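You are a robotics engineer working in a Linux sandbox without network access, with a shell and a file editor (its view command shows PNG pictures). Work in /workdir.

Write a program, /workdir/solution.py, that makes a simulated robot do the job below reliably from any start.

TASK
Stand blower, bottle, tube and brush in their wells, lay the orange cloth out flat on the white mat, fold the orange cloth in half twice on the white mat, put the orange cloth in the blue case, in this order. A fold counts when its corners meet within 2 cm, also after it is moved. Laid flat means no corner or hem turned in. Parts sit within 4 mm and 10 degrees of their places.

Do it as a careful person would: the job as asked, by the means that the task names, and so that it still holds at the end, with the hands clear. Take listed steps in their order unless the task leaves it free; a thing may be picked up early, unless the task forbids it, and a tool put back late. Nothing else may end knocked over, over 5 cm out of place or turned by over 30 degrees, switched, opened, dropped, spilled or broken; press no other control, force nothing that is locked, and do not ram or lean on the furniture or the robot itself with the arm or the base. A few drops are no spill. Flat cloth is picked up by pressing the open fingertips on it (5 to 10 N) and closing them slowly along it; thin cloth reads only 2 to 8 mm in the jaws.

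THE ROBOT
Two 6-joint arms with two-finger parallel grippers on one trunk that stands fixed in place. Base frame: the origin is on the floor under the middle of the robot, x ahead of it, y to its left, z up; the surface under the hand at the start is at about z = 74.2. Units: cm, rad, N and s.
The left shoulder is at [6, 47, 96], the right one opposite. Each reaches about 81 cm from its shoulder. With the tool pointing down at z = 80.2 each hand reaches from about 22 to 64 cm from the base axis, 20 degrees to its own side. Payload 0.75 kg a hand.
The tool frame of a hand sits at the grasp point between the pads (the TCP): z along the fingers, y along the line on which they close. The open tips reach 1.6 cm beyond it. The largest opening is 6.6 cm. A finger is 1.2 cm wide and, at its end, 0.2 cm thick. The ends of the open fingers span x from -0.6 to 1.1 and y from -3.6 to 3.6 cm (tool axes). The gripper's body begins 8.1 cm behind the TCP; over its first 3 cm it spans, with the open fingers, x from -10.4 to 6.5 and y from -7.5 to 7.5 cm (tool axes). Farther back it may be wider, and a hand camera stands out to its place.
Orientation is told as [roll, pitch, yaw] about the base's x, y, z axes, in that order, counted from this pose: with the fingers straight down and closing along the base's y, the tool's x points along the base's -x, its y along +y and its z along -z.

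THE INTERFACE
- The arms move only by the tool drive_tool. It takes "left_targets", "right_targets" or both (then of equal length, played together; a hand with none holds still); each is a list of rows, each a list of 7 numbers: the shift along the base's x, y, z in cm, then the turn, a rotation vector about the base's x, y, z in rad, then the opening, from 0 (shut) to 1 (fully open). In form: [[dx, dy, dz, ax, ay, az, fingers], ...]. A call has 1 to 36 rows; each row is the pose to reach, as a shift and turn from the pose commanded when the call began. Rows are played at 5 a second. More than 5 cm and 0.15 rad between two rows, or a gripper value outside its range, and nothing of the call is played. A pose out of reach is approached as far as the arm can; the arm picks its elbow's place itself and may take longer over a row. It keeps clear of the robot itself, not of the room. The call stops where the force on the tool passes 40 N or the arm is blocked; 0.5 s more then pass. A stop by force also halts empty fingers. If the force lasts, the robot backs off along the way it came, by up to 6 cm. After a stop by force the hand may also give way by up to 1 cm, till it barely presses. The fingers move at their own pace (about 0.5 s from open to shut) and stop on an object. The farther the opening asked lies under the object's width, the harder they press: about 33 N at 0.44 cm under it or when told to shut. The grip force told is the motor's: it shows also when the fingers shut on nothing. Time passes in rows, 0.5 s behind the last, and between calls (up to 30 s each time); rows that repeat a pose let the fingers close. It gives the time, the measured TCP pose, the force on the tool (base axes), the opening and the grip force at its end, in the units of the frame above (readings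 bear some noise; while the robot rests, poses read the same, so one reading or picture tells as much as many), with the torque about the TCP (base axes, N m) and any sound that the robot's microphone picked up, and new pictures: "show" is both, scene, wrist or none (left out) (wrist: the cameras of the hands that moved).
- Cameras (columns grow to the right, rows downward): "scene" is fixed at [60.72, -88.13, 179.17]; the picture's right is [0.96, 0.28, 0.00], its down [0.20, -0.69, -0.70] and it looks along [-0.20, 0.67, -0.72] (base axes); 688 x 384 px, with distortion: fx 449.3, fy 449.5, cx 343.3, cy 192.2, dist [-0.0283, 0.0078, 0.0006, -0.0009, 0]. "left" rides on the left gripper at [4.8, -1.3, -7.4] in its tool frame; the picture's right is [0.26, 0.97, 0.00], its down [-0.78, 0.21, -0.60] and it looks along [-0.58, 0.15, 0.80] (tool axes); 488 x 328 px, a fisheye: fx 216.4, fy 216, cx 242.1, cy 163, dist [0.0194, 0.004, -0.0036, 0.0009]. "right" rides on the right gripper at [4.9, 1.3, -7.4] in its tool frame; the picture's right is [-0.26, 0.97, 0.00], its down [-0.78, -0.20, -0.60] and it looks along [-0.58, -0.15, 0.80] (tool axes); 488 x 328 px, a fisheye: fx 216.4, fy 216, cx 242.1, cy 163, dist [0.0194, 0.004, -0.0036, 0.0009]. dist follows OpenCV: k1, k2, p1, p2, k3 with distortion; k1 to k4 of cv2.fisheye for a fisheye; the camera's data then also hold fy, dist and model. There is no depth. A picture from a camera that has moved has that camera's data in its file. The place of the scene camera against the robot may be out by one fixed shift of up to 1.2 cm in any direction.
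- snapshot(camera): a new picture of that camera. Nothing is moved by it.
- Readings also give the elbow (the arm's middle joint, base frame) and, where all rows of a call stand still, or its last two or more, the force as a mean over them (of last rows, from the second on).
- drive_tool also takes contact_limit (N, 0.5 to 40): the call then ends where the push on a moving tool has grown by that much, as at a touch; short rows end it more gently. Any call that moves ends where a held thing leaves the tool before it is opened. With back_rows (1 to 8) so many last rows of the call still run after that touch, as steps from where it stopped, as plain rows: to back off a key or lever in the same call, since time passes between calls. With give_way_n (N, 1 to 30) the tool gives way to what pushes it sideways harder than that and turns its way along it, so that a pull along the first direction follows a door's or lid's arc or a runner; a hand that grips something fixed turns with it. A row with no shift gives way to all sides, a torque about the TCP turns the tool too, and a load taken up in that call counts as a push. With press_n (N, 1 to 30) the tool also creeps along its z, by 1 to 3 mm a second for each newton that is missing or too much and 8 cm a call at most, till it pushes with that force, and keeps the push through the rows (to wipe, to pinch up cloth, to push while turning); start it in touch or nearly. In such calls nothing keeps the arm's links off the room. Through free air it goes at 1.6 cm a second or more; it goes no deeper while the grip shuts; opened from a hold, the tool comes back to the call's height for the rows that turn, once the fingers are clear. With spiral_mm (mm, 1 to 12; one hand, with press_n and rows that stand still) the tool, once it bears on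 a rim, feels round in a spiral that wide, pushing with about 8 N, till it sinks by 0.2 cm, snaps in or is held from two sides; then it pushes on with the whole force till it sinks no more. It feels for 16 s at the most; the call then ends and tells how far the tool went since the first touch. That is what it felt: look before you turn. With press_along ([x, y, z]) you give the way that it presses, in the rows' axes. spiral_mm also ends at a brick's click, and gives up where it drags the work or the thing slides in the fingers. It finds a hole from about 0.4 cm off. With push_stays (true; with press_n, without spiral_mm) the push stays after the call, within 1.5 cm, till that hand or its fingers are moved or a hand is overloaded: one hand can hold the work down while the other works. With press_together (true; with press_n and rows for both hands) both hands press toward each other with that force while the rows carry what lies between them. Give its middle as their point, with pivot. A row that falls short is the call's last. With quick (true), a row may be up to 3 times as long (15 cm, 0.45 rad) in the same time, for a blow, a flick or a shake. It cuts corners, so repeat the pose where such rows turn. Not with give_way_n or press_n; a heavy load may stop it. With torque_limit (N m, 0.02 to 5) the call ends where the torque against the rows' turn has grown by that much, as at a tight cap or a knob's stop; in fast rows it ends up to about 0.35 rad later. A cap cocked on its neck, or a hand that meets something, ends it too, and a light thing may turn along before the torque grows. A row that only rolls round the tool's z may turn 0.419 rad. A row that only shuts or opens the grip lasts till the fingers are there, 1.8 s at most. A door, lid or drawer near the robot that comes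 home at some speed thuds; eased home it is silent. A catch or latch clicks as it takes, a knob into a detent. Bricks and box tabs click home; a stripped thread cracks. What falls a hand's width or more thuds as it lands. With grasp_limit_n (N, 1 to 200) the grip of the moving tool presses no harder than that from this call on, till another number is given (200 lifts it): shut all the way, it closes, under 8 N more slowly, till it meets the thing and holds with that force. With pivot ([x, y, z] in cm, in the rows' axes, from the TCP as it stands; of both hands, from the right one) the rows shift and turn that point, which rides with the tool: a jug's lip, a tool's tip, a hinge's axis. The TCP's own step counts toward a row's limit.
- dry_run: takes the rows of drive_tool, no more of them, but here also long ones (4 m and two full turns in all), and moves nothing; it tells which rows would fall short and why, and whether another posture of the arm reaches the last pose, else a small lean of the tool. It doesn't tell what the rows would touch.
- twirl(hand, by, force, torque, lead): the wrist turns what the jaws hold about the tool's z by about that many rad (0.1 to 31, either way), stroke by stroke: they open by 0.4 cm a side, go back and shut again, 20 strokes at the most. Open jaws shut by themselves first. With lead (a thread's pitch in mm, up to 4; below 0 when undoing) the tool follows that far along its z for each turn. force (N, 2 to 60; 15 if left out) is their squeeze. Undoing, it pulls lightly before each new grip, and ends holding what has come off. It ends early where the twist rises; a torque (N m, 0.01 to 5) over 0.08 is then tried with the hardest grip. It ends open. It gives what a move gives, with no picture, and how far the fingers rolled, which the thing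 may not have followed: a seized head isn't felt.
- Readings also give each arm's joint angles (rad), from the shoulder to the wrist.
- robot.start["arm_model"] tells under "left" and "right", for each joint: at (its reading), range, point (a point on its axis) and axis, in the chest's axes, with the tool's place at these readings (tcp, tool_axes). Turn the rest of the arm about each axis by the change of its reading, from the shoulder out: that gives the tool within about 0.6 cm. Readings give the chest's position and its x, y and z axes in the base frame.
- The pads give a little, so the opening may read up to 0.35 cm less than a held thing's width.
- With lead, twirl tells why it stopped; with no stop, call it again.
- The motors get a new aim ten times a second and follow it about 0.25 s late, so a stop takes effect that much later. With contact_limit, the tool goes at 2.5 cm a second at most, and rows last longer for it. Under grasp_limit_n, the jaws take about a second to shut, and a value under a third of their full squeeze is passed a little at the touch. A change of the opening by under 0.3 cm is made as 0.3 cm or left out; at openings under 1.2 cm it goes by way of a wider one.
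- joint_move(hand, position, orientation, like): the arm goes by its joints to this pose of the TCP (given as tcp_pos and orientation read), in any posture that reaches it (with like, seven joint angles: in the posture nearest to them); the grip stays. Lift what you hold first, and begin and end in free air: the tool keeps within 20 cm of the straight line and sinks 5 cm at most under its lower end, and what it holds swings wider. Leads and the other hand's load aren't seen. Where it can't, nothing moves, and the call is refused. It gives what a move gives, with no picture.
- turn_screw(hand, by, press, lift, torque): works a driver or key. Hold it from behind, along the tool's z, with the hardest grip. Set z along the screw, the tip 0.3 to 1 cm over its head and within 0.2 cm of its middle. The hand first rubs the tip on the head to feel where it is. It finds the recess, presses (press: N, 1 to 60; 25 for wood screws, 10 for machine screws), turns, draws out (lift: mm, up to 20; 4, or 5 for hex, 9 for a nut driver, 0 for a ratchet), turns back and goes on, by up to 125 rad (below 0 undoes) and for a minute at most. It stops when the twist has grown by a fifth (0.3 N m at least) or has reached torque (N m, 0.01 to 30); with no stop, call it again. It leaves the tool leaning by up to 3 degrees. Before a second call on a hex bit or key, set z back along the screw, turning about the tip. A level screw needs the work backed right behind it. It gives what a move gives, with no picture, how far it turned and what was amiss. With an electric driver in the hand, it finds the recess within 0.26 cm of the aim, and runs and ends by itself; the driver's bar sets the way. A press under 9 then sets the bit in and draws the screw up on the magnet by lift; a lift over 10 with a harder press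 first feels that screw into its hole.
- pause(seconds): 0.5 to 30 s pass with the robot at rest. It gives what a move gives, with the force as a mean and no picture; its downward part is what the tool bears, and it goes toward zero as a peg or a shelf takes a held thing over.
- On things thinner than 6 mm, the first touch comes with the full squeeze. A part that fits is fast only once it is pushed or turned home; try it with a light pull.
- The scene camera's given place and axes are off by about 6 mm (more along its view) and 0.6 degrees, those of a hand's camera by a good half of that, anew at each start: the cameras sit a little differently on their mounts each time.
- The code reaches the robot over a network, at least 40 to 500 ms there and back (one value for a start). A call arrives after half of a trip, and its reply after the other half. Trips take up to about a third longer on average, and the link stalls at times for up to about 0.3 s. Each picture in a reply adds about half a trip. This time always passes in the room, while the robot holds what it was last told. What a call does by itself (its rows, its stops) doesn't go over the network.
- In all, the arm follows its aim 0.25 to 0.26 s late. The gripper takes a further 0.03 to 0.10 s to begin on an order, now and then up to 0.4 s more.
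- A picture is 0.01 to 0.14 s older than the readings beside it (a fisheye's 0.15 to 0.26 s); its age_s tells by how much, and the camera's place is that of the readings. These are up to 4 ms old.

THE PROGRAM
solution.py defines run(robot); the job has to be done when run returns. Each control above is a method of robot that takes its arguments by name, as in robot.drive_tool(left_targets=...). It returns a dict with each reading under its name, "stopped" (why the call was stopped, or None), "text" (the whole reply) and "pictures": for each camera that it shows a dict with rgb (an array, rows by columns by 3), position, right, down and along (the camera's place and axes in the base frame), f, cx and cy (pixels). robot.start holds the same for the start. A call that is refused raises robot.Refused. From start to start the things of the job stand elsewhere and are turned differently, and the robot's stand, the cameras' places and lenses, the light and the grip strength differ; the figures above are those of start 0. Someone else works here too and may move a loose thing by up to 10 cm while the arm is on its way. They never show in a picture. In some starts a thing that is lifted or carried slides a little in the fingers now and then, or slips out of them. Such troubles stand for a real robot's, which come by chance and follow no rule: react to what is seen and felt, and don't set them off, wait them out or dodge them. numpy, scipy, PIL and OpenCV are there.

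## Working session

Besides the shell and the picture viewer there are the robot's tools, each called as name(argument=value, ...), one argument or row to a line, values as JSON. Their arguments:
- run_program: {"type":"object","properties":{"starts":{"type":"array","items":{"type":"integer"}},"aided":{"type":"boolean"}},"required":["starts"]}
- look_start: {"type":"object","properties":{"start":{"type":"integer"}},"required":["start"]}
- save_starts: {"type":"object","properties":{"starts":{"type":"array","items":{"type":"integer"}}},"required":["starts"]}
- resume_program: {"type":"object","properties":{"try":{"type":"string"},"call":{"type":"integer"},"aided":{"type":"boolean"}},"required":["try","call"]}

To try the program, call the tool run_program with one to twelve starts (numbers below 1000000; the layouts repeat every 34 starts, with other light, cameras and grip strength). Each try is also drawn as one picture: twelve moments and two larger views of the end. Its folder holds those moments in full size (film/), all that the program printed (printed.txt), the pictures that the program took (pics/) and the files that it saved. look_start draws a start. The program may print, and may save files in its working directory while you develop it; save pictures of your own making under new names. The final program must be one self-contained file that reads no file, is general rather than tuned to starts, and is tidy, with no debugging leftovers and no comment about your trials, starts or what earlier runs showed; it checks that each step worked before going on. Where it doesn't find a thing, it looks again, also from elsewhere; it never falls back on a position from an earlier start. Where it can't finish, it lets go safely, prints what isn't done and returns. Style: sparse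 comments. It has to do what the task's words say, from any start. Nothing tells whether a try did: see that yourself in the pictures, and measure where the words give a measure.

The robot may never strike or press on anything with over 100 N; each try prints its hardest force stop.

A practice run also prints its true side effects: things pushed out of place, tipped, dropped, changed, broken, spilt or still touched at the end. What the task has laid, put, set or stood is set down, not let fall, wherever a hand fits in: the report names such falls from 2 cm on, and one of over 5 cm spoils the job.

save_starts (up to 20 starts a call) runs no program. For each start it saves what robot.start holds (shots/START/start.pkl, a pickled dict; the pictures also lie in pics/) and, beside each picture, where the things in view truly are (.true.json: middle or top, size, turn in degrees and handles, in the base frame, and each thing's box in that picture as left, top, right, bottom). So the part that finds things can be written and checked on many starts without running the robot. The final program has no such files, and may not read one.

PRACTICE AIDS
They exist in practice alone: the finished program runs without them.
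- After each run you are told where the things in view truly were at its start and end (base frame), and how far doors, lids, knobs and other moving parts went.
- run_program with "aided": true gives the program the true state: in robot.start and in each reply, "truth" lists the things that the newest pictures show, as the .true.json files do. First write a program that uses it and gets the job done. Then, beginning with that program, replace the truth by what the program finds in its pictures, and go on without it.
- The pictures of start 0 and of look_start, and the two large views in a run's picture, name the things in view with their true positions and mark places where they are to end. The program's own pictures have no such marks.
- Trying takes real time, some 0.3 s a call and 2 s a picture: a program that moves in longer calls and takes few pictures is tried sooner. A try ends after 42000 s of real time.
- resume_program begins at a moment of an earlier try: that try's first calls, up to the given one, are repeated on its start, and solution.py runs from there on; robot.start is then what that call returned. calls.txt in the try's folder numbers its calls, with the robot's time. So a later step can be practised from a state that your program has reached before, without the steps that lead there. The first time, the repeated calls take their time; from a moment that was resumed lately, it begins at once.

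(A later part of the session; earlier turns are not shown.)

```bash
cd /workdir && cat full.py && grep -n "^def \|^class \|^V" dev.py && grep -n "def tr" -A14 dev.py && grep -n "def snap" -A12 dev.py && grep -n "def fingers" -A12 src/a_core.py && grep -n "def lower" -A14 src/a_core.py && sed -n 608,683p src/a_core.py
```

```text
ROUNDS=64
def run(robot):
    def body(c):
        try:
            c.calibrate(); c.calibrated=1; c.pack_items()
            checkpoint(c,'packed'); log('CALL',c.ncalls)
            c.pack_cloth(); c.park(*c.arms); log('DONE',c.reading['t'],c.ncalls)
        except Trouble as e:
            log('FAILED',traceback.format_exc()[-500:]); print('FAILED',e); c.let_go_of_all()
    record(Job,robot,body)
5:def state_of(c):
9:class U(pickle.Unpickler):
12:def plain(o):
17:def unplain(o):
25:def dump(o,name): pickle.dump(plain(o),open(name+'.pkl','wb'))
26:def load(name): return unplain(pickle.load(open(name if name.endswith('.pkl') else name+'.pkl','rb')))
27:def checkpoint(c,name):
29:def restore(cls,robot,name):
41:def truth(c,name):
43:def sheet(ims,name,cols=3,scale=1):
52:def log(*a):
54:def ct(c):
57:class Exp:
73:def pinch(c,goals,width=4.0,force=4,z=MAT_Z,hover=6,rows=6):
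87:def held(c,x,z,half,turn,y=0):
90:def run2(c,*ws,**k): return c.trace({a:[w[a] for w in ws] for a in c.arms},**k)
91:def forces(c): return c.reading['left_contact_force'],c.reading['right_contact_force']
92:def lay(e,near=-15.5):
106:def reach_pinch(c,a,p,yaw):
110:def pinch2(c,goals,force=4,z=MAT_Z,rows=7,keep=1.0):
131:def overview(e,tag=''):
134:def slope(a): return np.degrees(a.pose[1][2,1])
135:def press(c,arms,rows,force):
137:def pinch3(c,a,p,cl,w,force=4,bias=0,fix=True,rows=7):
152:def unpinch(c,a,w,force=3):
155:def tr(c,item,foot):
160:def record(cls,robot,body):
189:def overlay(v,it,f,axis=UP,h=None,size=380):
198:def note(c,o):
204:def draw_note(n,k=0,size=420,half=27,o=None,label=''):
216:def snap(c,tag,*arms):
224:def HOOK(*a): pass
225:def zoom(c,tag,p,half=60):
229:def lay_exp(robot,variants,far=1,name='029_start3'):
246:def pairs(c):
249:def seen(c,h=37):
251:def trial(c,arm,point,closing,w,press,rows=6,drift=np.zeros(3),squeeze=200,lift=3,tag='',lean=np.zeros(3),undo=True):
264:def close(c,arm,p,tag,swings=(0,),h=13):
271:def stroke(c,lines,press=2,closing=None,w=0.0,rate=.6):
282:def corners_log(c,tag):
284:def cc(c):
286:def eye(c,arm,p,yaw,dist=9,h=3.5,lean=.75):
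289:def edge_trial(c,arm,edge,inward,f,slope,press=5,gap=1.0,lift=7,flip=False,lean=np.zeros(3),squeeze=200):
297:def prows(c,arm,poses,grips,press=None):
304:def finger_pose(point,R,sign,w):
307:def grip_trial(c,arm,kind,edge,inward,flip,idx,f=4,slope=.05,press=5,lift=7,push=3):
330:class Still:
332:def left_end(c): o=cc(c); return at_height([o[[1,2],0].max()+2,o[[1,2],1].max()],MAT_Z),np.array([0,-1,0.]),True,[1,2]
333:def right_hem(c): o=cc(c); return at_height([o[[0,3],0].min(),o[[0,3],1].max()+2],MAT_Z),np.array([1,0,0.]),False,[0,3]
334:def rel(c,tag):
338:def big(c,tag,arm):
340:def snap(c,tag,*arms):
345:def two(c,o,hem=2.0,fold=1.2,lean=.45,flip=0,end=1.0,press=9,back=.5,shift=0,low=2.0):
361:def one(c,o,hem=3.0,shift=0,press=9,top=16,end=-13.5,start=4):
372:def tiny(c,tag,arm,n=8):
374:def stages(c,arm,point,closing,w=6.5,press=9,rows=2,drift=0,marks=(5.5,4.5,3.5,2.5,1.3,0),slope=0,tag=''):
386:def popq():
390:def gather(c,arm,g,press,stop,rise,rows=5):
402:def topview(c,arm,p,tag,n=8):
405:def wide(c,tag,arm,n=6):
407:def snap(c,tag,*arms):
412:V={}
413:def side(c,arm,p,tag,yaw=-np.pi/2,n=6,dist=6,h=4):
418:def hands(c,tag,n=6):
422:def top(c,tag,h=37,half=20):
424:def glide(c,routes,grips=None,step=1.5,rest=1,**k):
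433:def relu(c,tag,u):
437:def tell(c,tag):
441:def corner_note(c,view,grid,p):
447:def held_truly(c):
450:def near(c,tag,a):
454:def staged(c,G,press,sq,marks=(.65,.35,0),rows=3,arms=None):
465:def trail(a,F,g,w,way,pitch=0):
470:def corners_of(o):
476:def held_log(c):
479:def peek(c,arm,p,yaw,h=9,back=1.5,tag=''):
489:def rise_note(c,view,corner,rise):
493:def close_note(c,o,folds):
41:def truth(c,name):
42-    return next((t for t in c.reading.get('truth',[]) if name in t['name']),None)
43-def sheet(ims,name,cols=3,scale=1):
44-    ims=[np.nan_to_num(i).clip(0,255).astype(np.uint8) for i in ims]
45-    ims=[cv2.cvtColor(i,8) if i.ndim==2 else i for i in ims]
46-    H=max(i.shape[0] for i in ims); W=max(i.shape[1] for i in ims)
47-    ims=[cv2.copyMakeBorder(i,0,H-i.shape[0],0,W-i.shape[1],0) for i in ims]
48-    while len(ims)%cols: ims.append(ims[0]*0)
49-    im=np.vstack([np.hstack(ims[i:i+cols]) for i in range(0,len(ims),cols)])
50-    if scale!=1: im=cv2.resize(im,None,fx=scale,fy=scale,interpolation=cv2.INTER_AREA if scale<1 else cv2.INTER_CUBIC)
51-    cv2.imwrite(name,im[:,:,::-1])
52-def log(*a):
53-    print(*[str(x).replace('np.float64','').replace('array','') if not isinstance(x,float) else round(x,2) for x in a],file=open('log.txt','a'),flush=True)
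54-def ct(c):
55-    t=truth(c,'cloth')
--
155:def tr(c,item,foot):
156-    t=truth(c,item.name)
157-    if not t or not hasattr(c,'off'): return ''
158-    return f"T{(np.array(t['centre'])+c.off-foot-UP*item.top/2)} {t['tilt']}"
159-import traceback
160-def record(cls,robot,body):
161-    c=cls(robot) if isinstance(cls,type) else cls; c0=Rig.look; shots=[]
162-    def look(self,arm):
163-        v=c0(self,arm); v.truth=self.reading.get('truth'); v.t=self.reading['t']; shots.append(v); return v
164-    Rig.look=look
165-    call0=Rig.call; n=[0]
166-    def call(self,tool,**k):
167-        r=call0(self,tool,**k); n[0]+=1
168-        m=truth(self,'mat')
169-        if m and self.mat is not None and hasattr(self,'calibrated') and not hasattr(self,'off'): self.off=self.mat.centre-m['top']
--
251:def trial(c,arm,point,closing,w,press,rows=6,drift=np.zeros(3),squeeze=200,lift=3,tag='',lean=np.zeros(3),undo=True):
252-    g=Grip(point,closing,w,drift,lean); assert c.can_take(arm,g)
253-    c.touch_down({arm:g},press); o0=np.array(truth(c,'cloth')['own_corners']); z=arm.tip[2]; f=arm.force[2]; t0=c.reading['t']
254-    sh=np.r_[np.linspace(0,1,rows+1)[1:],1]
255-    st=c.bear_down({arm:[(s*g.drift,(1-s)*arm.grip) for s in sh]},press,grasp_limit_n=squeeze); a=arm.opening
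256-    if a>.3: c.bear_down({arm:[(np.zeros(3),0.)]*4},press)
257-    b=arm.opening; o1=np.array(truth(c,'cloth')['own_corners']); t1=c.reading['t']
258-    c.go(arm,(arm.pose[0]+lift*UP,arm.pose[1]),step=1)
259-    log('TRIAL',tag,'w',w,'F',press,'rows',rows,'z',z,'f',f,'open',a,b,arm.opening,st,'dt',t1-t0,'moved',(o1-o0)@heading(closing))
260-    snap(c,f'{tag} F{press} w{w} o{arm.opening}',arm)
261-    if undo:
262-        c.go(arm,(arm.pose[0]-(lift-.6)*UP,arm.pose[1]),step=1); c.unpinch({arm:g})
263-    return g
264-def close(c,arm,p,tag,swings=(0,),h=13):
265-    for sw in swings:
--
465:def trail(a,F,g,w,way,pitch=0):
466-    tip=F+w/2*way
467-    for _ in range(3):
468-        p,R=a.hand(tip,g.closing,g.lean+pitch*way); tip=F+w/2*R[:,1]*np.sign(R[:,1]@way)
469-    return tip-R@TIP,R
470-def corners_of(o):
471-    Q=o.quad(); out=[]
472-    for q,a,b in zip(Q,np.roll(Q,1,0),np.roll(Q,-1,0)):
473-        u,v=unit(q-a),unit(q-b); P=o.points[norm(o.points-q)<3.5]-q
474-        out.append(q+np.percentile(P@u,80)*u+np.percentile(P@v,80)*v)
475-    return np.array(out)
476-def held_log(c):
477-    if not truth(c,'cloth'): return
478-    L=c.left; o=cc(c); o=o[np.argsort(norm(o-L.tip))[:2]]; H=(o-L.tip)@L.pose[1]; log('  HELD',H.ravel(),'apart',norm(H[0]-H[1]),L.opening)
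479-def peek(c,arm,p,yaw,h=9,back=1.5,tag=''):
61:    def snap(s,*a,tag=''):
62-        c=s.c
63-        for x in a:
64-            v=c.scene() if x is None else c.look(x); im=v.rgb
65-            if x is None:
66-                u=v.project(c.mat.point(0,0,12)).astype(int); x0=int(np.clip(u[0]-122,0,688-244)); y0=int(np.clip(u[1]-82,0,384-164))
67-                im=cv2.resize(im[y0:y0+164,x0:x0+244],None,fx=2,fy=2,interpolation=cv2.INTER_CUBIC)
68-            im=im.copy(); cv2.putText(im,f'{len(s.ims)} {tag}',(5,20),0,.6,(255,255,0),2); s.ims.append(im)
69-        log(len(s.ims)-1,tag,c.reading['t'],round(time.time()-s.t),ct(c),c.left.opening,c.right.opening)
70-        sheet(s.ims,'sheet.png',4,.8)
71-        return v
72-    def own(s): return np.array(truth(s.c,'cloth')['own_corners'])
73-def pinch(c,goals,width=4.0,force=4,z=MAT_Z,hover=6,rows=6):
--
216:def snap(c,tag,*arms):
217-    for x in (None,)+arms:
218-        v=c.scene() if x is None else c.look(x); im=v.rgb
219-        if x is None:
220-            u=v.project(c.mat.point(0,0,8)).astype(int); x0=int(np.clip(u[0]-122,0,688-244)); y0=int(np.clip(u[1]-82,0,384-164))
221-            im=cv2.resize(im[y0:y0+164,x0:x0+244],None,fx=2,fy=2,interpolation=cv2.INTER_CUBIC)
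222-        im=im.copy(); cv2.putText(im,f'{len(NOTES)} {tag}',(5,20),0,.6,(255,255,0),2); SNAPS.append(im)
223-    sheet(SNAPS,"sheet.png",5,.65)
224-def HOOK(*a): pass
225-def zoom(c,tag,p,half=60):
226-    v=c.scene(); u=v.project(p).astype(int); im=cv2.copyMakeBorder(v.rgb,half,half,half,half,0)[u[1]:u[1]+2*half,u[0]:u[0]+2*half]
227-    im=cv2.resize(im,(328,328),interpolation=cv2.INTER_CUBIC); cv2.putText(im,f'{len(NOTES)} {tag}',(5,20),0,.6,(255,255,0),2); SNAPS.append(im); sheet(SNAPS,"sheet.png",5,.65)
228-STEP=2.0
--
340:def snap(c,tag,*arms):
341-    v=c.scene(); t=truth(c,'cloth'); p=np.array(t['centre']) if t else c.cloth_at
342-    u=v.project(p).astype(int); im=cv2.copyMakeBorder(v.rgb,100,100,100,100,0)[u[1]+40:u[1]+150,u[0]+35:u[0]+165]
343-    im=cv2.resize(im,(315,262),interpolation=cv2.INTER_CUBIC); cv2.putText(im,f'{len(NOTES)} {tag}',(5,20),0,.6,(255,255,0),2); SNAPS.append(im); sheet(SNAPS,"sheet.png",5,1)
344-    for a in arms: big(c,tag,a)
345-def two(c,o,hem=2.0,fold=1.2,lean=.45,flip=0,end=1.0,press=9,back=.5,shift=0,low=2.0):
346-    nr,fr,fl,nl=q=o.quad(); L,R=c.arms
347-    u=unit(fr+fl-nr-nl); v=np.cross(UP,u); near,far=(nr+nl)/2+shift*v,(fr+fl)/2+shift*v
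348-    G={R:Grip(near+hem*u,bearing(v)+flip*np.pi,6.5,lean=lean*u),L:Grip(far-fold*u,bearing(v),6.5)}
349-    assert all(c.can_take(a,g) for a,g in G.items())
350-    log('gap',hands_gap(G[L].pose,G[R].pose),[g.pose[1][:,2] for g in G.values()])
351-    c.pinch(G,press,200,0); rel(c,'pinch'); snap(c,'pinch',R)
352-    m=(G[L].point+G[R].point)/2; P={a:m+.98*(g.point-m) for a,g in G.items()}; e=end-m[1]
--
407:def snap(c,tag,*arms):
408-    v=c.scene(); t=truth(c,'cloth'); p=np.array(t['centre']) if t else c.cloth_at
409-    u=v.project(p).astype(int); im=cv2.copyMakeBorder(v.rgb,100,100,100,100,0)[u[1]+45:u[1]+150,u[0]+35:u[0]+165]
410-    im=cv2.resize(im,(260,210),interpolation=cv2.INTER_CUBIC); cv2.putText(im,f'{len(NOTES)} {tag}',(5,20),0,.6,(255,255,0),2); SNAPS.append(im); sheet(SNAPS,"sheet.png",6,1)
411-    for a in arms: wide(c,tag,a)
412-V={}
413-def side(c,arm,p,tag,yaw=-np.pi/2,n=6,dist=6,h=4):
414-    eye(c,arm,p,yaw,dist,h,.6); c.call('pause',seconds=.5); v=c.look(arm); u=v.project(p).astype(int)
415-    im=cv2.copyMakeBorder(v.rgb,150,150,150,150,0)[u[1]+150-45:u[1]+150+65,u[0]+150-95:u[0]+150+95]; im=cv2.resize(im[::-1,::-1],(260,150),interpolation=cv2.INTER_CUBIC)
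416-    cv2.putText(im,tag,(3,14),0,.45,(0,0,255),1); SNAPS.append(im); sheet(SNAPS,'sheet.png',n,1); rel(c,tag)
417-    c.go(arm,(arm.pose[0]+7*UP,arm.pose[1]),step=3)
418-def hands(c,tag,n=6):
419-    for a in c.arms:
677:    def fingers(self, grips, rows=2, **options):
678-        """Sets the openings and leaves the arms as they are."""
679-        targets = {arm.name + "_targets": [[0.0] * 6 + [float(g)] for g in np.r_[np.linspace(arm.grip, grip, rows + 1)[1:], grip]]
680-                   for arm, grip in grips.items()}
681-        for arm, grip in grips.items():
682-            arm.grip = grip
683-        return self.call("drive_tool", **targets, **options)
670:    def lower(self, arm, pose, heights, **options):
671-        """Comes down towards a pose in stages, each of which corrects what friction left of the last."""
672-        for height in heights:
673-            if self.go(arm, (pose[0] + height * UP, pose[1]), step=0.8, **options):
674-                return False
675-        return True
676-
677-    def fingers(self, grips, rows=2, **options):
678-        """Sets the openings and leaves the arms as they are."""
679-        targets = {arm.name + "_targets": [[0.0] * 6 + [float(g)] for g in np.r_[np.linspace(arm.grip, grip, rows + 1)[1:], grip]]
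680-                   for arm, grip in grips.items()}
681-        for arm, grip in grips.items():
682-            arm.grip = grip
683-        return self.call("drive_tool", **targets, **options)
    def follow(self, paths, grips=None, rest=1, **options):
        """Plays equally long lists of poses, one for each arm; gives the reason for a stop, if any."""
        grips = grips or {}
        paths = {arm: list(path) + [path[-1]] * rest for arm, path in paths.items()}
        count = len(next(iter(paths.values())))
        openings = {arm: np.r_[np.linspace(arm.grip, grips.get(arm, arm.grip), count - rest + 1)[1:],
                               [grips.get(arm, arm.grip)] * rest] for arm in paths}
        for arm, path in paths.items():
            if count > 36:
                arm.rows(path, openings[arm])
        for part in np.array_split(np.arange(count), -(-count // 36)):
            before = {arm: arm.q for arm in paths}
            plans = {arm: arm.rows([path[i] for i in part], openings[arm][part], 3 if options.get("quick") else 1)
                     for arm, path in paths.items()}
            reply = self.call("drive_tool", **{arm.name + "_targets": plan[0] for arm, plan in plans.items()}, **options)
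            for arm, (_, q, play) in plans.items():
                # a joint that has not moved has only taken up play
                taken_up = np.clip(play + (q - arm.q) / arm.FRICTION, -1, 1)
                arm.play = play if reply["stopped"] else np.where(np.abs(arm.q - before[arm]) > 0.005, play, taken_up)
                arm.grip = openings[arm][part[-1]]
            if reply["stopped"]:
                return reply["stopped"]
        return None

    def move(self, routes, grips=None, step=2.5, rest=1, **options):
        """Sweeps each arm through its list of poses, all in step."""
        def rows_for(arm, leg):
            poses = arm.sweep(*routes[arm][leg:leg + 2], np.linspace(0, 1, 7))
            return 6 * max(max(norm(b[0] - a[0]) / step, norm(rotvec(b[1] @ a[1].T)) / min(0.1, 0.06 * step))
                           for a, b in zip(poses, poses[1:]))

        routes = {arm: [arm.pose] + list(route) for arm, route in routes.items()}
        paths = {arm: [] for arm in routes}
        for leg in range(len(next(iter(routes.values()))) - 1):
            shares = np.linspace(0, 1, int(max(rows_for(arm, leg) for arm in routes)) + 2)[1:]
            for arm, route in routes.items():
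                paths[arm] += arm.sweep(*route[leg:leg + 2], shares)
        return self.follow(paths, grips, rest, **options)

    def trace(self, routes, grips=None, step=2.0, rest=1, leans=None, **options):
        """Moves the fingertips through lists of (point, bearing of closing), all in step."""
        nodes, leans = {}, {**dict.fromkeys(routes, np.zeros(3)), **(leans or {})}
        for arm, route in routes.items():
            closing = route[0][1] + wrap(arm.closing - route[0][1])
            nodes[arm] = np.array([[*arm.tip, closing]] + [[*point, angle] for point, angle in route])
        misfit = {arm: rotvec(arm.pose[1] @ arm.hand(n[0, :3], n[0, 3], leans[arm])[1].T) for arm, n in nodes.items()}
        rows = np.max([np.maximum(norm(np.diff(n[:, :3], axis=0)) / step, np.abs(np.diff(n[:, 3])) / 0.09)
                       for n in nodes.values()], axis=0)
        rows[0] = max(rows[0], max(norm(m) for m in misfit.values()) / 0.08, 1)
        marks = np.r_[0, np.cumsum(rows)]
        times = np.linspace(0, marks[-1], int(marks[-1]) + 2)[1:]
        paths = {arm: [] for arm in routes}
        for arm, n in nodes.items():
            for time in times:
                node = np.array([np.interp(time, marks, column) for column in n.T])
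                R = rot(misfit[arm] * max(0, 1 - time / marks[1])) @ arm.hand(node[:3], node[3], leans[arm])[1]
                paths[arm].append((node[:3] - R @ TIP, R))
        return self.follow(paths, grips, rest, **options)

    def go(self, arm, *poses, grip=None, **options):
        return self.move({arm: poses}, None if grip is None else {arm: grip}, **options)

    def lower(self, arm, pose, heights, **options):
        """Comes down towards a pose in stages, each of which corrects what friction left of the last."""
        for height in heights:
            if self.go(arm, (pose[0] + height * UP, pose[1]), step=0.8, **options):
                return False
        return True

    def fingers(self, grips, rows=2, **options):
        """Sets the openings and leaves the arms as they are."""
        targets = {arm.name + "_targets": [[0.0] * 6 + [float(g)] for g in np.r_[np.linspace(arm.grip, grip, rows + 1)[1:], grip]]
                   for arm, grip in grips.items()}
        for arm, grip in grips.items():
            arm.grip = grip
        return self.call("drive_tool", **targets, **options)
```

```bash
cd /workdir && cat > e300.py <<'EOF'
def st(c,tag):
    c.look(c.right); b,k=truth(c,'blower'),truth(c,'case')
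    log('   ST',tag,'tip',c.right.tip,'F',c.right.force,'open',c.right.opening,'blower',b and (b['centre'],b['tilt']),'case',k and (k.get('top'),k.get('turn')),c.ncalls)
def run(robot):
    def body(c):
        c.calibrate(); c.calibrated=1; c.locate_case()
        def let_go(arm,item,opening):
            w=arm is c.right
            if w: checkpoint(c,'home'); st(c,'home')
            c.fingers({arm: min(1.0, (arm.opening + 0.7) / FULL_OPEN)}, rows=1)
            if w: st(c,'open1')
            c.fingers({arm: min(1.0, opening / FULL_OPEN)}, rows=1, grasp_limit_n=200)
            if w: st(c,'open2')
            c.held, (p, R) = None, arm.pose
            c.go(arm, (p + 2.5 * UP, R), c.stand_off(item, (p, R)), step=1.5)
            if w: st(c,'off')
        c.let_go=let_go
        c.locate_case=lambda:1/0
        c.pack(c.items[0])
    record(Job,robot,body)
EOF
sed -n 1,40p dev.py; sed -n 160,188p dev.py; ./build.sh e300.py; for f in 104 110; do cat runs/286_start243/pics/${f}_right.json; echo; done; grep -h "  home" runs/28[345]_*/log.txt | awk 'NR%4==1' | head -40
```

```text
import pickle, time, os, glob
np.set_printoptions(suppress=True, linewidth=200, precision=2)
def state_of(c):
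    d={k:v for k,v in c.__dict__.items() if k not in ('robot','left','right','arms','reading','holder','outline','packed')}; d['npacked']=[i.name for i in c.packed]
    a=[{k:v for k,v in arm.__dict__.items() if k not in ('rig','sightings','finger_edges')} for arm in c.arms]
    return d,a,{k:v for k,v in c.reading.items() if k!='pictures'}
class U(pickle.Unpickler):
    def find_class(self,m,n):
        return globals()[n] if n in globals() and isinstance(globals()[n],type) else super().find_class(m,n)
def plain(o):
    if isinstance(o,dict): return {k:plain(v) for k,v in o.items()}
    if isinstance(o,(list,tuple)): return type(o)(plain(v) for v in o)
    if type(o).__module__==__name__: return {'__cls':type(o).__name__,**plain(o.__dict__)}
    return o
def unplain(o):
    if isinstance(o,dict):
        d={k:unplain(v) for k,v in o.items()}
        if '__cls' in d:
            x=object.__new__(globals()[d.pop('__cls')]); x.__dict__.update(d); return x
        return d
    if isinstance(o,(list,tuple)): return type(o)(unplain(v) for v in o)
    return o
def dump(o,name): pickle.dump(plain(o),open(name+'.pkl','wb'))
def load(name): return unplain(pickle.load(open(name if name.endswith('.pkl') else name+'.pkl','rb')))
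def checkpoint(c,name):
    dump(state_of(c),name); print('CHECKPOINT',name,'t',c.reading['t'],flush=True)
def restore(cls,robot,name):
    d,a,rd=load(name)
    c=object.__new__(cls); c.__dict__.update(d); c.robot=robot
    c.reading={**rd,**(robot.start if robot else {})}
    c.arms=[]
    for x in a:
        arm=object.__new__(Arm); arm.__dict__.update(x); arm.rig=c; arm.sightings=[]; arm.finger_edges=None; c.arms.append(arm)
    c.arms=tuple(c.arms); c.left,c.right=c.arms
    c.packed=[i for i in c.items if i.name in d.get('npacked',[p.name for p in d.get('packed',[])])]; c.holder=c.outline=None; c.pinches=np.zeros(4); c.cloth_state='x'
    if len(c.packed)==4: c.heap=c.heap[:0]
    if c.case and len(c.case.place)==3: c.case=Case(*c.case.place)
    return c
def record(cls,robot,body):
    c=cls(robot) if isinstance(cls,type) else cls; c0=Rig.look; shots=[]
    def look(self,arm):
        v=c0(self,arm); v.truth=self.reading.get('truth'); v.t=self.reading['t']; shots.append(v); return v
    Rig.look=look
    call0=Rig.call; n=[0]
    def call(self,tool,**k):
        r=call0(self,tool,**k); n[0]+=1
        m=truth(self,'mat')
        if m and self.mat is not None and hasattr(self,'calibrated') and not hasattr(self,'off'): self.off=self.mat.centre-m['top']
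        if r.get('stopped') and 'contact_limit' not in k: log('STOP',n[0],r['stopped'])
        return r
    Rig.call=call; Rig.ncalls=n
    f0=Rig.follow
    def follow(self,paths,*a,**k):
        if len(getattr(self,'packed',[]))==4:
            B=self.obstacles(); who=[f.name for f in traceback.extract_stack()[-5:-1]]
            if self.right in paths:
                g=min((norm((p+HAND_BALLS[:,:3]@R.T)[:,None]-B[:,:3])-HAND_BALLS[:,3:]-B[:,3]).min() for p,R in paths[self.right])
                if g<2: log('NEAR items',float(g),*who)
            N=len(next(iter(paths.values()))); P={a:paths.get(a,[a.pose]*N) for a in self.arms}
            g=min(arms_gap({a:P[a][i] for a in P}) for i in range(N))
            if g<.5: log('NEAR arms',float(g),*who)
        return f0(self,paths,*a,**k)
    Rig.follow=follow
    try: body(c)
    except Exception as ex:
        log('FAILED',c.reading['t'],traceback.format_exc()[-600:]); print('FAILED',repr(ex))
    dump(shots,'shots')
{"position": [52.36, -25.12, 85.28], "right": [-0.1506, 0.9882, 0.0293], "down": [0.781, 0.1008, 0.6163], "along": [0.6061, 0.1157, -0.7869], "f": 216.4, "cx": 242.1, "cy": 163.0, "fy": 216.0, "dist": [0.0194, 0.004, -0.0036, 0.0009], "model": "fisheye", "age_s": 0.169}
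{"position": [49.35, -26.15, 95.86], "right": [-0.1515, 0.988, 0.0298], "down": [0.7751, 0.1, 0.6238], "along": [0.6134, 0.1176, -0.781], "f": 216.4, "cx": 242.1, "cy": 163.0, "fy": 216.0, "dist": [0.0194, 0.004, -0.0036, 0.0009], "model": "fisheye", "age_s": 0.192}
  home [0.09 0.16 0.01] [0.9 0.5 6.4] T[0.11 0.01 0.09] 0
  home [ 0.62  0.26 -0.51] [-2.3 -1.6  4.9] T[ 0.34 -0.   -0.1 ] 1
  home [0.33 0.27 0.45] [-5.   2.8  1.5] T[0.35 0.27 0.69] 11
  home [0.11 0.01 0.31] [-2.7 -0.3  8. ] T[ 0.35  0.08 -0.01] 1
  home [0.15 1.37 2.48] [-6.9 -1.2  6.5] T[0.29 1.55 2.2 ] 2
  home [0.46 0.03 1.23] [ 0.1 -0.3  5.8] T[0.75 0.18 2.2 ] 0
  home [0.15 0.16 0.18] [-0.2  1.7  8.8] T[0.03 0.09 0.19] 0
  home [0.1  0.03 0.07] [0.1 0.3 4. ] T[ 0.27  0.1  -0.03] 1
  home [0.14 0.1  0.09] [-0.5  0.7  1.7] T[ 0.08 -0.04  0.04] 0
  home [0.18 0.05 0.03] [-4.1 -1.8  0.3] T[ 0.1  -0.02 -0.02] 1
  home [0.01 0.08 0.19] [-1.2  0.2  1.4] T[0.37 0.19 0.13] 1
  home [-0.    0.02 -0.05] [1.5 0.2 1.6] T[-0.2  -0.22  0.17] 0
  home [0.05 0.04 0.07] [1.2 0.  0.5] T[-0.24 -0.05  0.3 ] 1
  home [ 0.03  0.01 -0.02] [2.8 0.4 0.9] T[-0.25 -0.17  0.22] 1
  home [ 0.02 -0.05 -0.07] [ 2.6 -0.3  2.9] T[-0.17 -0.07  0.02] 0
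  home [-0.06  0.15  0.32] [-0.3  0.2  6. ] T[0.23 0.11 0.07] 1
  home [ 0.04 -0.06  0.06] [ 1.1 -0.4  5.7] T[-0.04 -0.15  0.21] 0
  home [-0.12 -0.03 -0.08] [-0.8 -0.2  2.7] T[-0.02 -0.1   0.04] 1
  home [0.21 1.12 2.47] [-4.4  0.5  8.8] T[0.26 1.02 2.21] 2
  home [-0.    0.05  0.1 ] [-3.4 -0.6  5.2] T[-0.07 -0.07  0.13] 1
  home [-0.07  0.04  0.2 ] [ 0.2 -0.5  0.2] T[-0.07 -0.25  0.29] 2
  home [-0.24  0.05  0.06] [-6.2 -3.   4.7] T[-0.04 -0.02  0.08] 0
  home [ 0.1  -0.02 -0.02] [-7.1 -2.4  3.1] T[ 0.14 -0.19  0.1 ] 1
  home [0.17 0.02 0.22] [ 1.1 -0.4  3. ] T[ 0.16 -0.1   0.12] 0
  home [0.06 0.02 0.14] [-0.8  0.6  4.8] T[-0.   -0.01  0.11] 1
  home [-0.08 -0.06 -0.07] [1.1 0.  4.1] T[-0.23 -0.15  0.06] 1
  home [-0.01  0.08 -0.01] [0.9 0.4 3.3] T[-0.04  0.06 -0.  ] 0
```

run_program(
  starts=[243,244,241],
  aided=true,
)

```text
start 243: the program ran to its end; ended at 132 s after 86 calls; force stops 0; side effects: ck blower is still touched; picture: runs/287_start243/film.png
truly, at the start (base frame, cm): black air blower middle [55.2, 43.6, 79.4], turned 135.0 degrees; white spray bottle middle [69.9, 26.8, 79.1], turned -60.0 degrees; yellow swab tube middle [57.9, 32.6, 78.2], turned -130.0 degrees; red keyboard brush middle [50.6, 28.3, 78.6], turned -66.0 degrees; orange cloth middle [39.5, 38.6, 76.0], its own corners [[35.8, 38.1, 74.1], [41.4, 30.2, 74.1], [33.8, 33.8, 79.6], [42.9, 53.9, 74.3]], 21% lying open; white mat top [48.5, 1.0, 74.2], turned -90.0 degrees; blue case top [42.0, -32.5, 74.4], turned -90.0 degrees; blue case middle [45.2, -32.5, 75.5], turned -90.0 degrees
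truly, at the end (base frame, cm): black air blower middle [56.6, -24.7, 79.9], turned 41.0 degrees; white spray bottle middle [69.9, 26.8, 79.1], turned -60.0 degrees; yellow swab tube middle [57.9, 32.6, 78.2], turned -130.0 degrees; red keyboard brush middle [50.6, 28.3, 78.6], turned -66.0 degrees; orange cloth middle [39.5, 38.6, 76.0], its own corners [[35.8, 38.1, 74.1], [41.4, 30.2, 74.1], [33.8, 33.8, 79.6], [42.9, 53.9, 74.3]], 21% lying open; white mat top [48.5, 1.0, 74.2], turned -90.0 degrees; blue case top [42.0, -32.5, 74.4], turned -90.0 degrees; blue case middle [45.2, -32.5, 75.5], turned -90.0 degrees
FAILED AttributeError("Can't get local object 'run.<locals>.body.<locals>.let_go'")

start 244: the program ran to its end; ended at 196 s after 98 calls; force stops 0; side effects: ck blower is still touched; picture: runs/287_start244/film.png
truly, at the start (base frame, cm): black air blower middle [63.5, 34.0, 79.4], turned -30.0 degrees; white spray bottle middle [49.1, 32.0, 79.1], turned -36.0 degrees; yellow swab tube middle [64.6, 25.9, 78.2], turned -49.0 degrees; red keyboard brush middle [57.0, 25.7, 78.6], turned -119.0 degrees; orange cloth middle [35.4, 34.2, 76.2], its own corners [[31.5, 34.1, 74.1], [36.0, 26.4, 74.1], [29.7, 33.0, 76.8], [43.9, 45.1, 74.1]], 21% lying open; white mat top [48.5, 1.0, 74.2], turned -90.0 degrees; blue case top [42.0, -32.5, 74.4], turned -90.0 degrees
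truly, at the end (base frame, cm): black air blower middle [36.9, -5.2, 76.0], turned 42.0 degrees; white spray bottle middle [49.1, 32.0, 79.1], turned -36.0 degrees; yellow swab tube middle [64.6, 25.9, 78.2], turned -49.0 degrees; red keyboard brush middle [57.0, 25.7, 78.6], turned -119.0 degrees; orange cloth middle [35.4, 34.2, 76.2], its own corners [[31.5, 34.1, 74.1], [36.0, 26.4, 74.1], [29.7, 33.0, 76.8], [43.9, 45.1, 74.1]], 21% lying open; white mat top [48.5, 1.0, 74.2], turned -90.0 degrees; blue case top [42.0, -32.5, 74.4], turned -90.0 degrees; blue case middle [45.3, -32.5, 75.5], turned -90.0 degrees
FAILED AttributeError("Can't get local object 'run.<locals>.body.<locals>.let_go'")

start 241: the program ran to its end; ended at 180 s after 112 calls; force stops 0; side effects: ck blower is still touched; picture: runs/287_start241/film.png
truly, at the start (base frame, cm): black air blower middle [65.7, 27.0, 79.4], turned -166.0 degrees; white spray bottle middle [56.9, 35.1, 79.1], turned 154.0 degrees; yellow swab tube middle [44.6, 55.5, 78.2], turned 93.0 degrees; red keyboard brush middle [54.5, 29.1, 78.6], turned -87.0 degrees; orange cloth middle [31.4, 35.8, 75.7], its own corners [[27.6, 35.3, 74.1], [34.2, 29.2, 74.1], [34.2, 30.2, 76.7], [34.9, 48.3, 74.2]], 24% lying open; white mat top [43.5, 6.0, 74.2], turned -90.0 degrees; blue case top [37.0, -27.5, 74.4], turned -90.0 degrees; blue case middle [40.2, -27.5, 75.5], turned -90.0 degrees
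truly, at the end (base frame, cm): black air blower middle [51.7, -19.5, 79.9], turned 54.0 degrees; white spray bottle middle [56.9, 35.1, 79.1], turned 154.0 degrees; yellow swab tube middle [44.6, 55.5, 78.2], turned 93.0 degrees; red keyboard brush middle [37.7, 14.9, 78.8], turned -164.0 degrees; orange cloth middle [31.4, 35.8, 75.7], its own corners [[27.6, 35.3, 74.1], [34.2, 29.2, 74.1], [34.2, 30.2, 76.7], [34.9, 48.3, 74.2]], 24% lying open; white mat top [43.5, 6.0, 74.2], turned -90.0 degrees; blue case middle [40.2, -27.5, 75.5], turned -90.0 degrees
FAILED AttributeError("Can't get local object 'run.<locals>.body.<locals>.let_go'")
```

```bash
cd /workdir; for d in runs/287_*; do echo == $d; grep -A40 "blower way" $d/log.txt | cut -c1-220; done
```

```text
== runs/287_start241
blower way ((1.0332184081851499), (0.0)) 141.2
  before [-0.02 -0.04  0.  ] 0.94 T[ 0.07  0.   -0.  ] 0
  around [-0.07 -0.06  0.  ] [0.82] T[ 0.15  0.06 -0.  ] 0 [-0.3   0.13  1.44]
  closed 3.46 5.8 [ 0.21 -0.04  4.16] [-0. -0. -1.]
  carry at 80.0 0 3.0 [ 52.42 -19.22  74.36]
  held 3.44 [0.53 0.52 0.51] 0 [-0.03 -0.04  0.01] [ 0.01 -0.    0.  ] T[ 0.06  0.09 -0.07] 0
  held 3.44 [0.49 0.47 0.47] 0 [-0.03 -0.04  0.  ] [ 0.01 -0.    0.  ] T[ 0.11  0.05 -0.05] 1
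  case [ 36.94 -27.73   0.    -0.08] 1.0
  held 3.44 [0.38 0.39 0.3 ] 0 [ 0.56 -0.02 -0.13] [-0.06 -0.    0.  ] T[ 0.01  0.12 -0.  ] 1
  over [-0.09 -0.14  0.17] T[0.13 0.16 0.08] 1 [0.8 0.5 0.3]
  in [-0.06  0.01 -1.07] [ 1.  -0.2 -0.1]
  held 3.44 [0.34 0.34 0.37] 0 [ 0.28 -0.03 -0.15] [-0.02 -0.    0.  ] T[0.14 0.08 0.04] 1
  held 3.44 [0.33 0.33 0.32] 0 [ 0.12 -0.04 -0.05] [-0.01  0.    0.  ] T[0.08 0.07 0.01] 1
  home [0.01 0.06 0.15] [-0.6  0.2  2. ] T[0.15 0.12 0.18] 1
FAILED 179.3 arm, item, item.width + 0.9)
    ~~~~~~~~~~~^^^^^^^^^^^^^^^^^^^^^^^^^^^^^
  File "solution.py", line 3076, in let_go
    if w: checkpoint(c,'home'); st(c,'home')
          ~~~~~~~~~~^^^^^^^^^^
  File "solution.py", line 2593, in checkpoint
    dump(state_of(c),name); print('CHECKPOINT',name,'t',c.reading['t'],flush=True)
    ~~~~^^^^^^^^^^^^^^^^^^
  File "solution.py", line 2590, in dump
    def dump(o,name): pickle.dump(plain(o),open(name+'.pkl','wb'))
                      ~~~~~~~~~~~^^^^^^^^^^^^^^^^^^^^^^^^^^^^^^^^^
AttributeError: Can't get local object 'run.<locals>.body.<locals>.let_go'

== runs/287_start243
blower way ((1.0447617475028423), (0.0)) 94.8
  before [0.16 0.   0.  ] 0.94 T[-0.05 -0.06 -0.  ] 0
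  around [-0.01 -0.    0.  ] [0.81] T[-0.04 -0.05 -0.  ] 0 [0.12 0.39 1.42]
  closed 3.6 5.6 [ 0.11 -0.05  4.  ] [ 0. -0. -1.]
  carry at 80.0 0 3.0 [ 58.46 -24.36  74.35]
  held 3.6 [0.44 0.46 0.52] 0 [ 0.   -0.06 -0.07] [ 0.01 -0.    0.  ] T[-0.1  -0.05  0.03] 0
  held 3.6 [0.37 0.38 0.5 ] 0 [ 0.14 -0.02 -0.16] [-0. -0. -0.] T[-0.01 -0.04  0.03] 1
  case [ 42.99 -32.8    0.     0.01] 1.0
  held 3.6 [0.33 0.34 0.37] 0 [ 0.31 -0.02 -0.17] [-0.03 -0.    0.  ] T[-0.03 -0.05  0.02] 1
  over [0.02 0.2  0.45] T[-0.02 -0.08  0.01] 1 [1.3 0.  1.6]
  in [-0.06 -0.11 -1.02] [0.6 0.2 0.9]
  held 3.6 [0.4  0.42 0.45] 0 [ 0.05 -0.06 -0.07] [ 0. -0.  0.] T[ 0.01 -0.13 -0.03] 1
  held 3.6 [0.31 0.31 0.37] 0 [ 0.18 -0.01 -0.19] [-0.  0. -0.] T[-0.06 -0.07 -0.  ] 0
  home [-0.03 -0.09  0.11] [-5.  -1.9  1.1] T[ 0.   -0.18  0.09] 0
FAILED 131.9 arm, item, item.width + 0.9)
    ~~~~~~~~~~~^^^^^^^^^^^^^^^^^^^^^^^^^^^^^
  File "solution.py", line 3076, in let_go
    if w: checkpoint(c,'home'); st(c,'home')
          ~~~~~~~~~~^^^^^^^^^^
  File "solution.py", line 2593, in checkpoint
    dump(state_of(c),name); print('CHECKPOINT',name,'t',c.reading['t'],flush=True)
    ~~~~^^^^^^^^^^^^^^^^^^
  File "solution.py", line 2590, in dump
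    def dump(o,name): pickle.dump(plain(o),open(name+'.pkl','wb'))
                      ~~~~~~~~~~~^^^^^^^^^^^^^^^^^^^^^^^^^^^^^^^^^
AttributeError: Can't get local object 'run.<locals>.body.<locals>.let_go'

== runs/287_start244
blower way ((0.9633158472785017), (0.0)) 108.9
LOST the blower is not where it was 117.0
locate blower [('bottle', ([48.3 , 31.85, 74.  ]), (1.0), (0.82)), ('tube', ([63.88, 25.76, 74.  ]), (1.0), (1.0)), ('brush', ([56.25, 25.52, 74.  ]), (1.0), (0.88))]
locate blower [('bottle', ([48.3 , 31.85, 74.  ]), (1.0), (0.82)), ('tube', ([63.89, 25.76, 74.  ]), (1.0), (1.91)), ('brush', ([56.25, 25.52, 74.  ]), (1.0), (0.88))]
locate blower [('blower', ([40.45, -3.56, 75.46]), (-0.0), (1.35)), ('tube', ([63.81, 25.67, 74.  ]), (1.0), (1.31))]
LOST the blower is not where it was 144.8
locate blower [('blower', ([39.96, -3.87, 76.72]), (-0.2), (0.99)), ('bottle', ([48.24, 31.74, 74.  ]), (1.0), (0.85)), ('tube', ([63.74, 25.57, 74.  ]), (1.0), (1.0)), ('brush', ([56.17, 25.33, 74.  ]), (1.0), (0.88))]
locate blower [('blower', ([40.03, -3.81, 76.55]), (-0.1), (1.95)), ('bottle', ([48.24, 31.74, 74.  ]), (1.0), (0.85)), ('tube', ([63.74, 25.57, 74.  ]), (1.0), (1.0)), ('brush', ([56.17, 25.33, 74.  ]), (1.0), (0.88))]
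  before [-0.3   0.1  -0.18] 0.64 T[ 4.65 -3.17 -5.88] 97
  around [ 0.06 -0.05  0.  ] [0.43] T[ 4.58 -3.12 -5.88] 97 [ 0.07 -0.03  1.23]
  closed 3.45 7.0 [ 3.99 -0.23  0.7 ] [-1.    0.02 -0.03]
  carry at 78.43 0 4.23 [39.69 -9.54 76.33]
  held 3.39 [0.38 0.4  0.81] 2 [-0.17 -0.03 -0.32] [0.01 0.   0.16] T[ 4.49 -3.17 -5.79] 97
FAILED 196.0 ning_for(item))
           ~~~~~~~~~~~^^^^^^^^^^^^^^^^^^^^^^^^^^^^^^^^^^^
  File "solution.py", line 3076, in let_go
    if w: checkpoint(c,'home'); st(c,'home')
          ~~~~~~~~~~^^^^^^^^^^
  File "solution.py", line 2593, in checkpoint
    dump(state_of(c),name); print('CHECKPOINT',name,'t',c.reading['t'],flush=True)
    ~~~~^^^^^^^^^^^^^^^^^^
  File "solution.py", line 2590, in dump
    def dump(o,name): pickle.dump(plain(o),open(name+'.pkl','wb'))
                      ~~~~~~~~~~~^^^^^^^^^^^^^^^^^^^^^^^^^^^^^^^^^
AttributeError: Can't get local object 'run.<locals>.body.<locals>.let_go'
```

```bash
cd /workdir && grep -B22 "blower way" runs/287_start244/log.txt | cut -c1-220; ls runs/287_start244/pics | grep png | tr '\n' ' '; grep -h -c "LOST the blower\|LOST the bottle\|LOST the tube\|LOST the brush" runs/28[345]_*/log.txt | tr '\n' ' '
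```

```text
  case [ 41.22 -32.9    0.    -0.02] 1.0
locate blower [('blower', ([62.66, 33.79, 74.  ]), (1.0), (0.97)), ('tube', ([63.75, 25.67, 74.  ]), (1.0), (0.39)), ('brush', ([56.24, 25.45, 74.  ]), (1.0), (0.38))]
locate blower [('blower', ([62.67, 33.77, 74.  ]), (1.0), (1.95)), ('bottle', ([48.29, 31.77, 74.  ]), (1.0), (1.1)), ('tube', ([63.81, 25.63, 74.  ]), (1.0), (1.27)), ('brush', ([56.23, 25.45, 74.  ]), (1.0), (1.19))]
blower left ((-0.5295096118414175), (0.2)) [35.68 -3.79 74.2 ] -1.04
  before [0.01 0.06 0.  ] 0.94 T[-0.01 -0.12  0.  ] 0
  around [-0.06 -0.    0.  ] [0.68] T[ 0.05 -0.12  0.  ] 0 [0.1  0.03 1.32]
  closed 3.54 5.1 [0.76 0.3  3.94] [-0.2  -0.01 -0.98]
  carry at 85.2 0 1.62 [35.68 -3.79 74.2 ]
  held 3.54 [0.49 0.5  0.69] 2 [ 0.08 -0.01  0.05] [-0.04  0.    0.01] T[-0.03 -0.1   0.03] 0
  held 3.54 [0.72 0.71 0.71] 0 [-0. -0. -0.] [ 0.  0. -0.] T[-0.07 -0.07  0.01] 1
STOP 56 stopped in row 13 (left hand): the held thing left the tool; the commanded pose is now the measured one
  set [ 0.21 -0.23  0.77] [-2.2  4.1  1.1] 0.0 T[ 8.7 -3.1 -3.7] 97
blower way ((0.9633158472785017), (0.0)) 108.9
000_left.png 000_right.png 000_scene.png 004_left.png 006_left.png 009_left.png 011_left.png 014_left.png 016_left.png 019_left.png 023_right.png 025_right.png 028_right.png 030_right.png 033_right.png 035_right.png 038_right.png 040_scene.png 041_scene.png 043_right.png 047_left.png 050_left.png 053_left.png 057_left.png 067_left.png 070_left.png 081_right.png 085_right.png 088_right.png 092_left.png 096_right.png 101_right.png 103_right.png 106_right.png 109_right.png 118_right.png 0 2 0 0 0 0 0 0 0 1 0 0 0 0 0 1 0 0 0 0 0 1 0 0 0 
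```

```bash
cd /workdir && cat > p1.py <<'EOF'
from ed import *
sub('d_items','''        if 0.6 < depth() < Case.DEPTH - 0.25 and not self.askew:''','''        if depth() > 0.6 and not self.askew:''')
EOF
python3 p1.py; cat > e300.py <<'EOF'
def run(robot):
    def body(c):
        c.calibrate(); c.calibrated=1; c.locate_case(); c.locate(c.items[0]); checkpoint(c,'cal')
    record(Job,robot,body)
EOF
./build.sh e300.py; cat rest.py
```

```text
def run(robot):
    global ROUNDS
    V.update(popq()); log('SEEN 0 VARIANT',V); e=Exp(robot,'/workdir/runs/%s/packed'%V['state']); ROUNDS=V.get('rounds',12)
    def body(c):
        c.cloth_at=c.mat.centre; c.creased=V.get('creased',False); c.strokes=np.array(V.get('strokes',[0.]*6),float)
        c.pack_cloth(); c.park(*c.arms); log('DONE',c.reading['t'],c.ncalls)
    record(e.c,robot,body)
```

run_program(
  starts=[243,246,240,244,245],
  aided=true,
)

```text
start 243: the program ran to its end; ended at 57 s after 40 calls; force stops 0; side effects: none; picture: runs/288_start243/film.png
truly, at the start (base frame, cm): black air blower middle [55.2, 43.6, 79.4], turned 135.0 degrees; white spray bottle middle [69.9, 26.8, 79.1], turned -60.0 degrees; yellow swab tube middle [57.9, 32.6, 78.2], turned -130.0 degrees; red keyboard brush middle [50.6, 28.3, 78.6], turned -66.0 degrees; orange cloth middle [39.5, 38.6, 76.0], its own corners [[35.8, 38.1, 74.1], [41.4, 30.2, 74.1], [33.8, 33.8, 79.6], [42.9, 53.9, 74.3]], 21% lying open; white mat top [48.5, 1.0, 74.2], turned -90.0 degrees; blue case top [42.0, -32.5, 74.4], turned -90.0 degrees; blue case middle [45.2, -32.5, 75.5], turned -90.0 degrees
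truly, at the end (base frame, cm): black air blower middle [55.2, 43.6, 79.4], turned 135.0 degrees; white spray bottle middle [69.9, 26.8, 79.1], turned -60.0 degrees; yellow swab tube middle [57.9, 32.6, 78.2], turned -130.0 degrees; red keyboard brush middle [50.6, 28.3, 78.6], turned -66.0 degrees; orange cloth middle [39.5, 38.6, 76.0], its own corners [[35.8, 38.1, 74.1], [41.4, 30.2, 74.1], [33.8, 33.8, 79.6], [42.9, 53.9, 74.3]], 21% lying open; white mat top [48.5, 1.0, 74.2], turned -90.0 degrees; blue case top [42.0, -32.5, 74.4], turned -90.0 degrees; blue case middle [45.2, -32.5, 75.5], turned -90.0 degrees
CHECKPOINT cal t 57.3

start 246: the program ran to its end; ended at 57 s after 40 calls; force stops 0; side effects: none; picture: runs/288_start246/film.png
truly, at the start (base frame, cm): black air blower middle [67.6, 28.7, 79.4], turned 131.0 degrees; white spray bottle middle [64.6, 47.8, 79.1], turned -101.0 degrees; yellow swab tube middle [46.2, 27.8, 78.2], turned -69.0 degrees; red keyboard brush middle [51.1, 28.2, 78.6], turned -107.0 degrees; orange cloth middle [33.9, 39.9, 76.3], its own corners [[30.4, 37.3, 74.1], [38.2, 29.9, 74.1], [37.1, 31.6, 80.7], [34.5, 53.1, 74.3]], 24% lying open; white mat top [48.5, 1.0, 74.2], turned -90.0 degrees; blue case top [42.0, -32.5, 74.4], turned -90.0 degrees; blue case middle [45.3, -32.5, 75.5], turned -90.0 degrees
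truly, at the end (base frame, cm): black air blower middle [67.6, 28.7, 79.4], turned 131.0 degrees; white spray bottle middle [64.6, 47.8, 79.1], turned -101.0 degrees; yellow swab tube middle [46.2, 27.8, 78.2], turned -69.0 degrees; red keyboard brush middle [51.1, 28.2, 78.6], turned -107.0 degrees; orange cloth middle [33.9, 39.9, 76.3], its own corners [[30.4, 37.3, 74.1], [38.2, 29.9, 74.1], [37.1, 31.6, 80.7], [34.5, 53.1, 74.3]], 24% lying open; white mat top [48.5, 1.0, 74.2], turned -90.0 degrees; blue case top [42.0, -32.5, 74.4], turned -90.0 degrees; blue case middle [45.3, -32.5, 75.5], turned -90.0 degrees
CHECKPOINT cal t 56.4

start 240: the program ran to its end; ended at 64 s after 40 calls; force stops 0; side effects: none; picture: runs/288_start240/film.png
truly, at the start (base frame, cm): black air blower middle [49.0, 38.4, 79.4], turned 19.0 degrees; white spray bottle middle [58.1, 30.5, 79.1], turned -9.0 degrees; yellow swab tube middle [67.8, 41.5, 78.2], turned 89.0 degrees; red keyboard brush middle [53.5, 25.6, 78.6], turned -78.0 degrees; orange cloth middle [36.6, 37.8, 76.1], its own corners [[31.3, 38.4, 74.1], [38.5, 34.3, 74.1], [30.5, 37.4, 77.1], [36.3, 51.3, 74.2]], 24% lying open; white mat top [48.5, 1.0, 74.2], turned -90.0 degrees; blue case top [42.0, -32.5, 74.4], turned -90.0 degrees; blue case middle [45.2, -32.5, 75.5], turned -90.0 degrees
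truly, at the end (base frame, cm): black air blower middle [49.0, 38.4, 79.4], turned 19.0 degrees; white spray bottle middle [58.1, 30.5, 79.1], turned -9.0 degrees; yellow swab tube middle [67.8, 41.5, 78.2], turned 89.0 degrees; red keyboard brush middle [53.5, 25.6, 78.6], turned -78.0 degrees; orange cloth middle [36.6, 37.8, 76.1], its own corners [[31.3, 38.4, 74.1], [38.5, 34.3, 74.1], [30.5, 37.4, 77.1], [36.3, 51.3, 74.2]], 24% lying open; white mat top [48.5, 1.0, 74.2], turned -90.0 degrees; blue case top [42.0, -32.5, 74.4], turned -90.0 degrees; blue case middle [45.2, -32.5, 75.5], turned -90.0 degrees
CHECKPOINT cal t 63.1

start 244: the program ran to its end; ended at 66 s after 40 calls; force stops 0; side effects: none; picture: runs/288_start244/film.png
truly, at the start (base frame, cm): black air blower middle [63.5, 34.0, 79.4], turned -30.0 degrees; white spray bottle middle [49.1, 32.0, 79.1], turned -36.0 degrees; yellow swab tube middle [64.6, 25.9, 78.2], turned -49.0 degrees; red keyboard brush middle [57.0, 25.7, 78.6], turned -119.0 degrees; orange cloth middle [35.4, 34.2, 76.2], its own corners [[31.5, 34.1, 74.1], [36.0, 26.4, 74.1], [29.7, 33.0, 76.8], [43.9, 45.1, 74.1]], 21% lying open; white mat top [48.5, 1.0, 74.2], turned -90.0 degrees; blue case top [42.0, -32.5, 74.4], turned -90.0 degrees
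truly, at the end (base frame, cm): black air blower middle [63.5, 34.0, 79.4], turned -30.0 degrees; white spray bottle middle [49.1, 32.0, 79.1], turned -36.0 degrees; yellow swab tube middle [64.6, 25.9, 78.2], turned -49.0 degrees; red keyboard brush middle [57.0, 25.7, 78.6], turned -119.0 degrees; orange cloth middle [35.4, 34.2, 76.2], its own corners [[31.5, 34.1, 74.1], [36.0, 26.4, 74.1], [29.7, 33.0, 76.8], [43.9, 45.1, 74.1]], 21% lying open; white mat top [48.5, 1.0, 74.2], turned -90.0 degrees; blue case top [42.0, -32.5, 74.4], turned -90.0 degrees; blue case middle [45.3, -32.5, 75.5], turned -90.0 degrees
CHECKPOINT cal t 65.8

start 245: the program ran to its end; ended at 77 s after 40 calls; force stops 0; side effects: none; picture: runs/288_start245/film.png
truly, at the start (base frame, cm): black air blower middle [64.9, 31.4, 79.4], turned 55.0 degrees; white spray bottle middle [53.2, 41.0, 79.1], turned -81.0 degrees; yellow swab tube middle [52.4, 34.7, 78.2], turned 155.0 degrees; red keyboard brush middle [63.9, 23.5, 78.6], turned -105.0 degrees; orange cloth middle [36.8, 34.0, 76.3], its own corners [[33.2, 31.9, 74.1], [42.0, 28.0, 74.1], [33.8, 29.3, 75.8], [34.7, 48.0, 74.1]], 20% lying open; white mat top [48.5, 1.0, 74.2], turned -90.0 degrees; blue case top [42.0, -32.5, 74.4], turned -90.0 degrees; blue case middle [45.3, -32.5, 75.5], turned -90.0 degrees
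truly, at the end (base frame, cm): black air blower middle [64.9, 31.4, 79.4], turned 55.0 degrees; white spray bottle middle [53.2, 41.0, 79.1], turned -81.0 degrees; yellow swab tube middle [52.4, 34.7, 78.2], turned 155.0 degrees; red keyboard brush middle [63.9, 23.5, 78.6], turned -105.0 degrees; orange cloth middle [36.8, 34.0, 76.3], its own corners [[33.2, 31.9, 74.1], [42.0, 28.0, 74.1], [33.8, 29.3, 75.8], [34.7, 48.0, 74.1]], 20% lying open; white mat top [48.5, 1.0, 74.2], turned -90.0 degrees; blue case top [42.0, -32.5, 74.4], turned -90.0 degrees; blue case middle [45.3, -32.5, 75.5], turned -90.0 degrees
CHECKPOINT cal t 75.8
```

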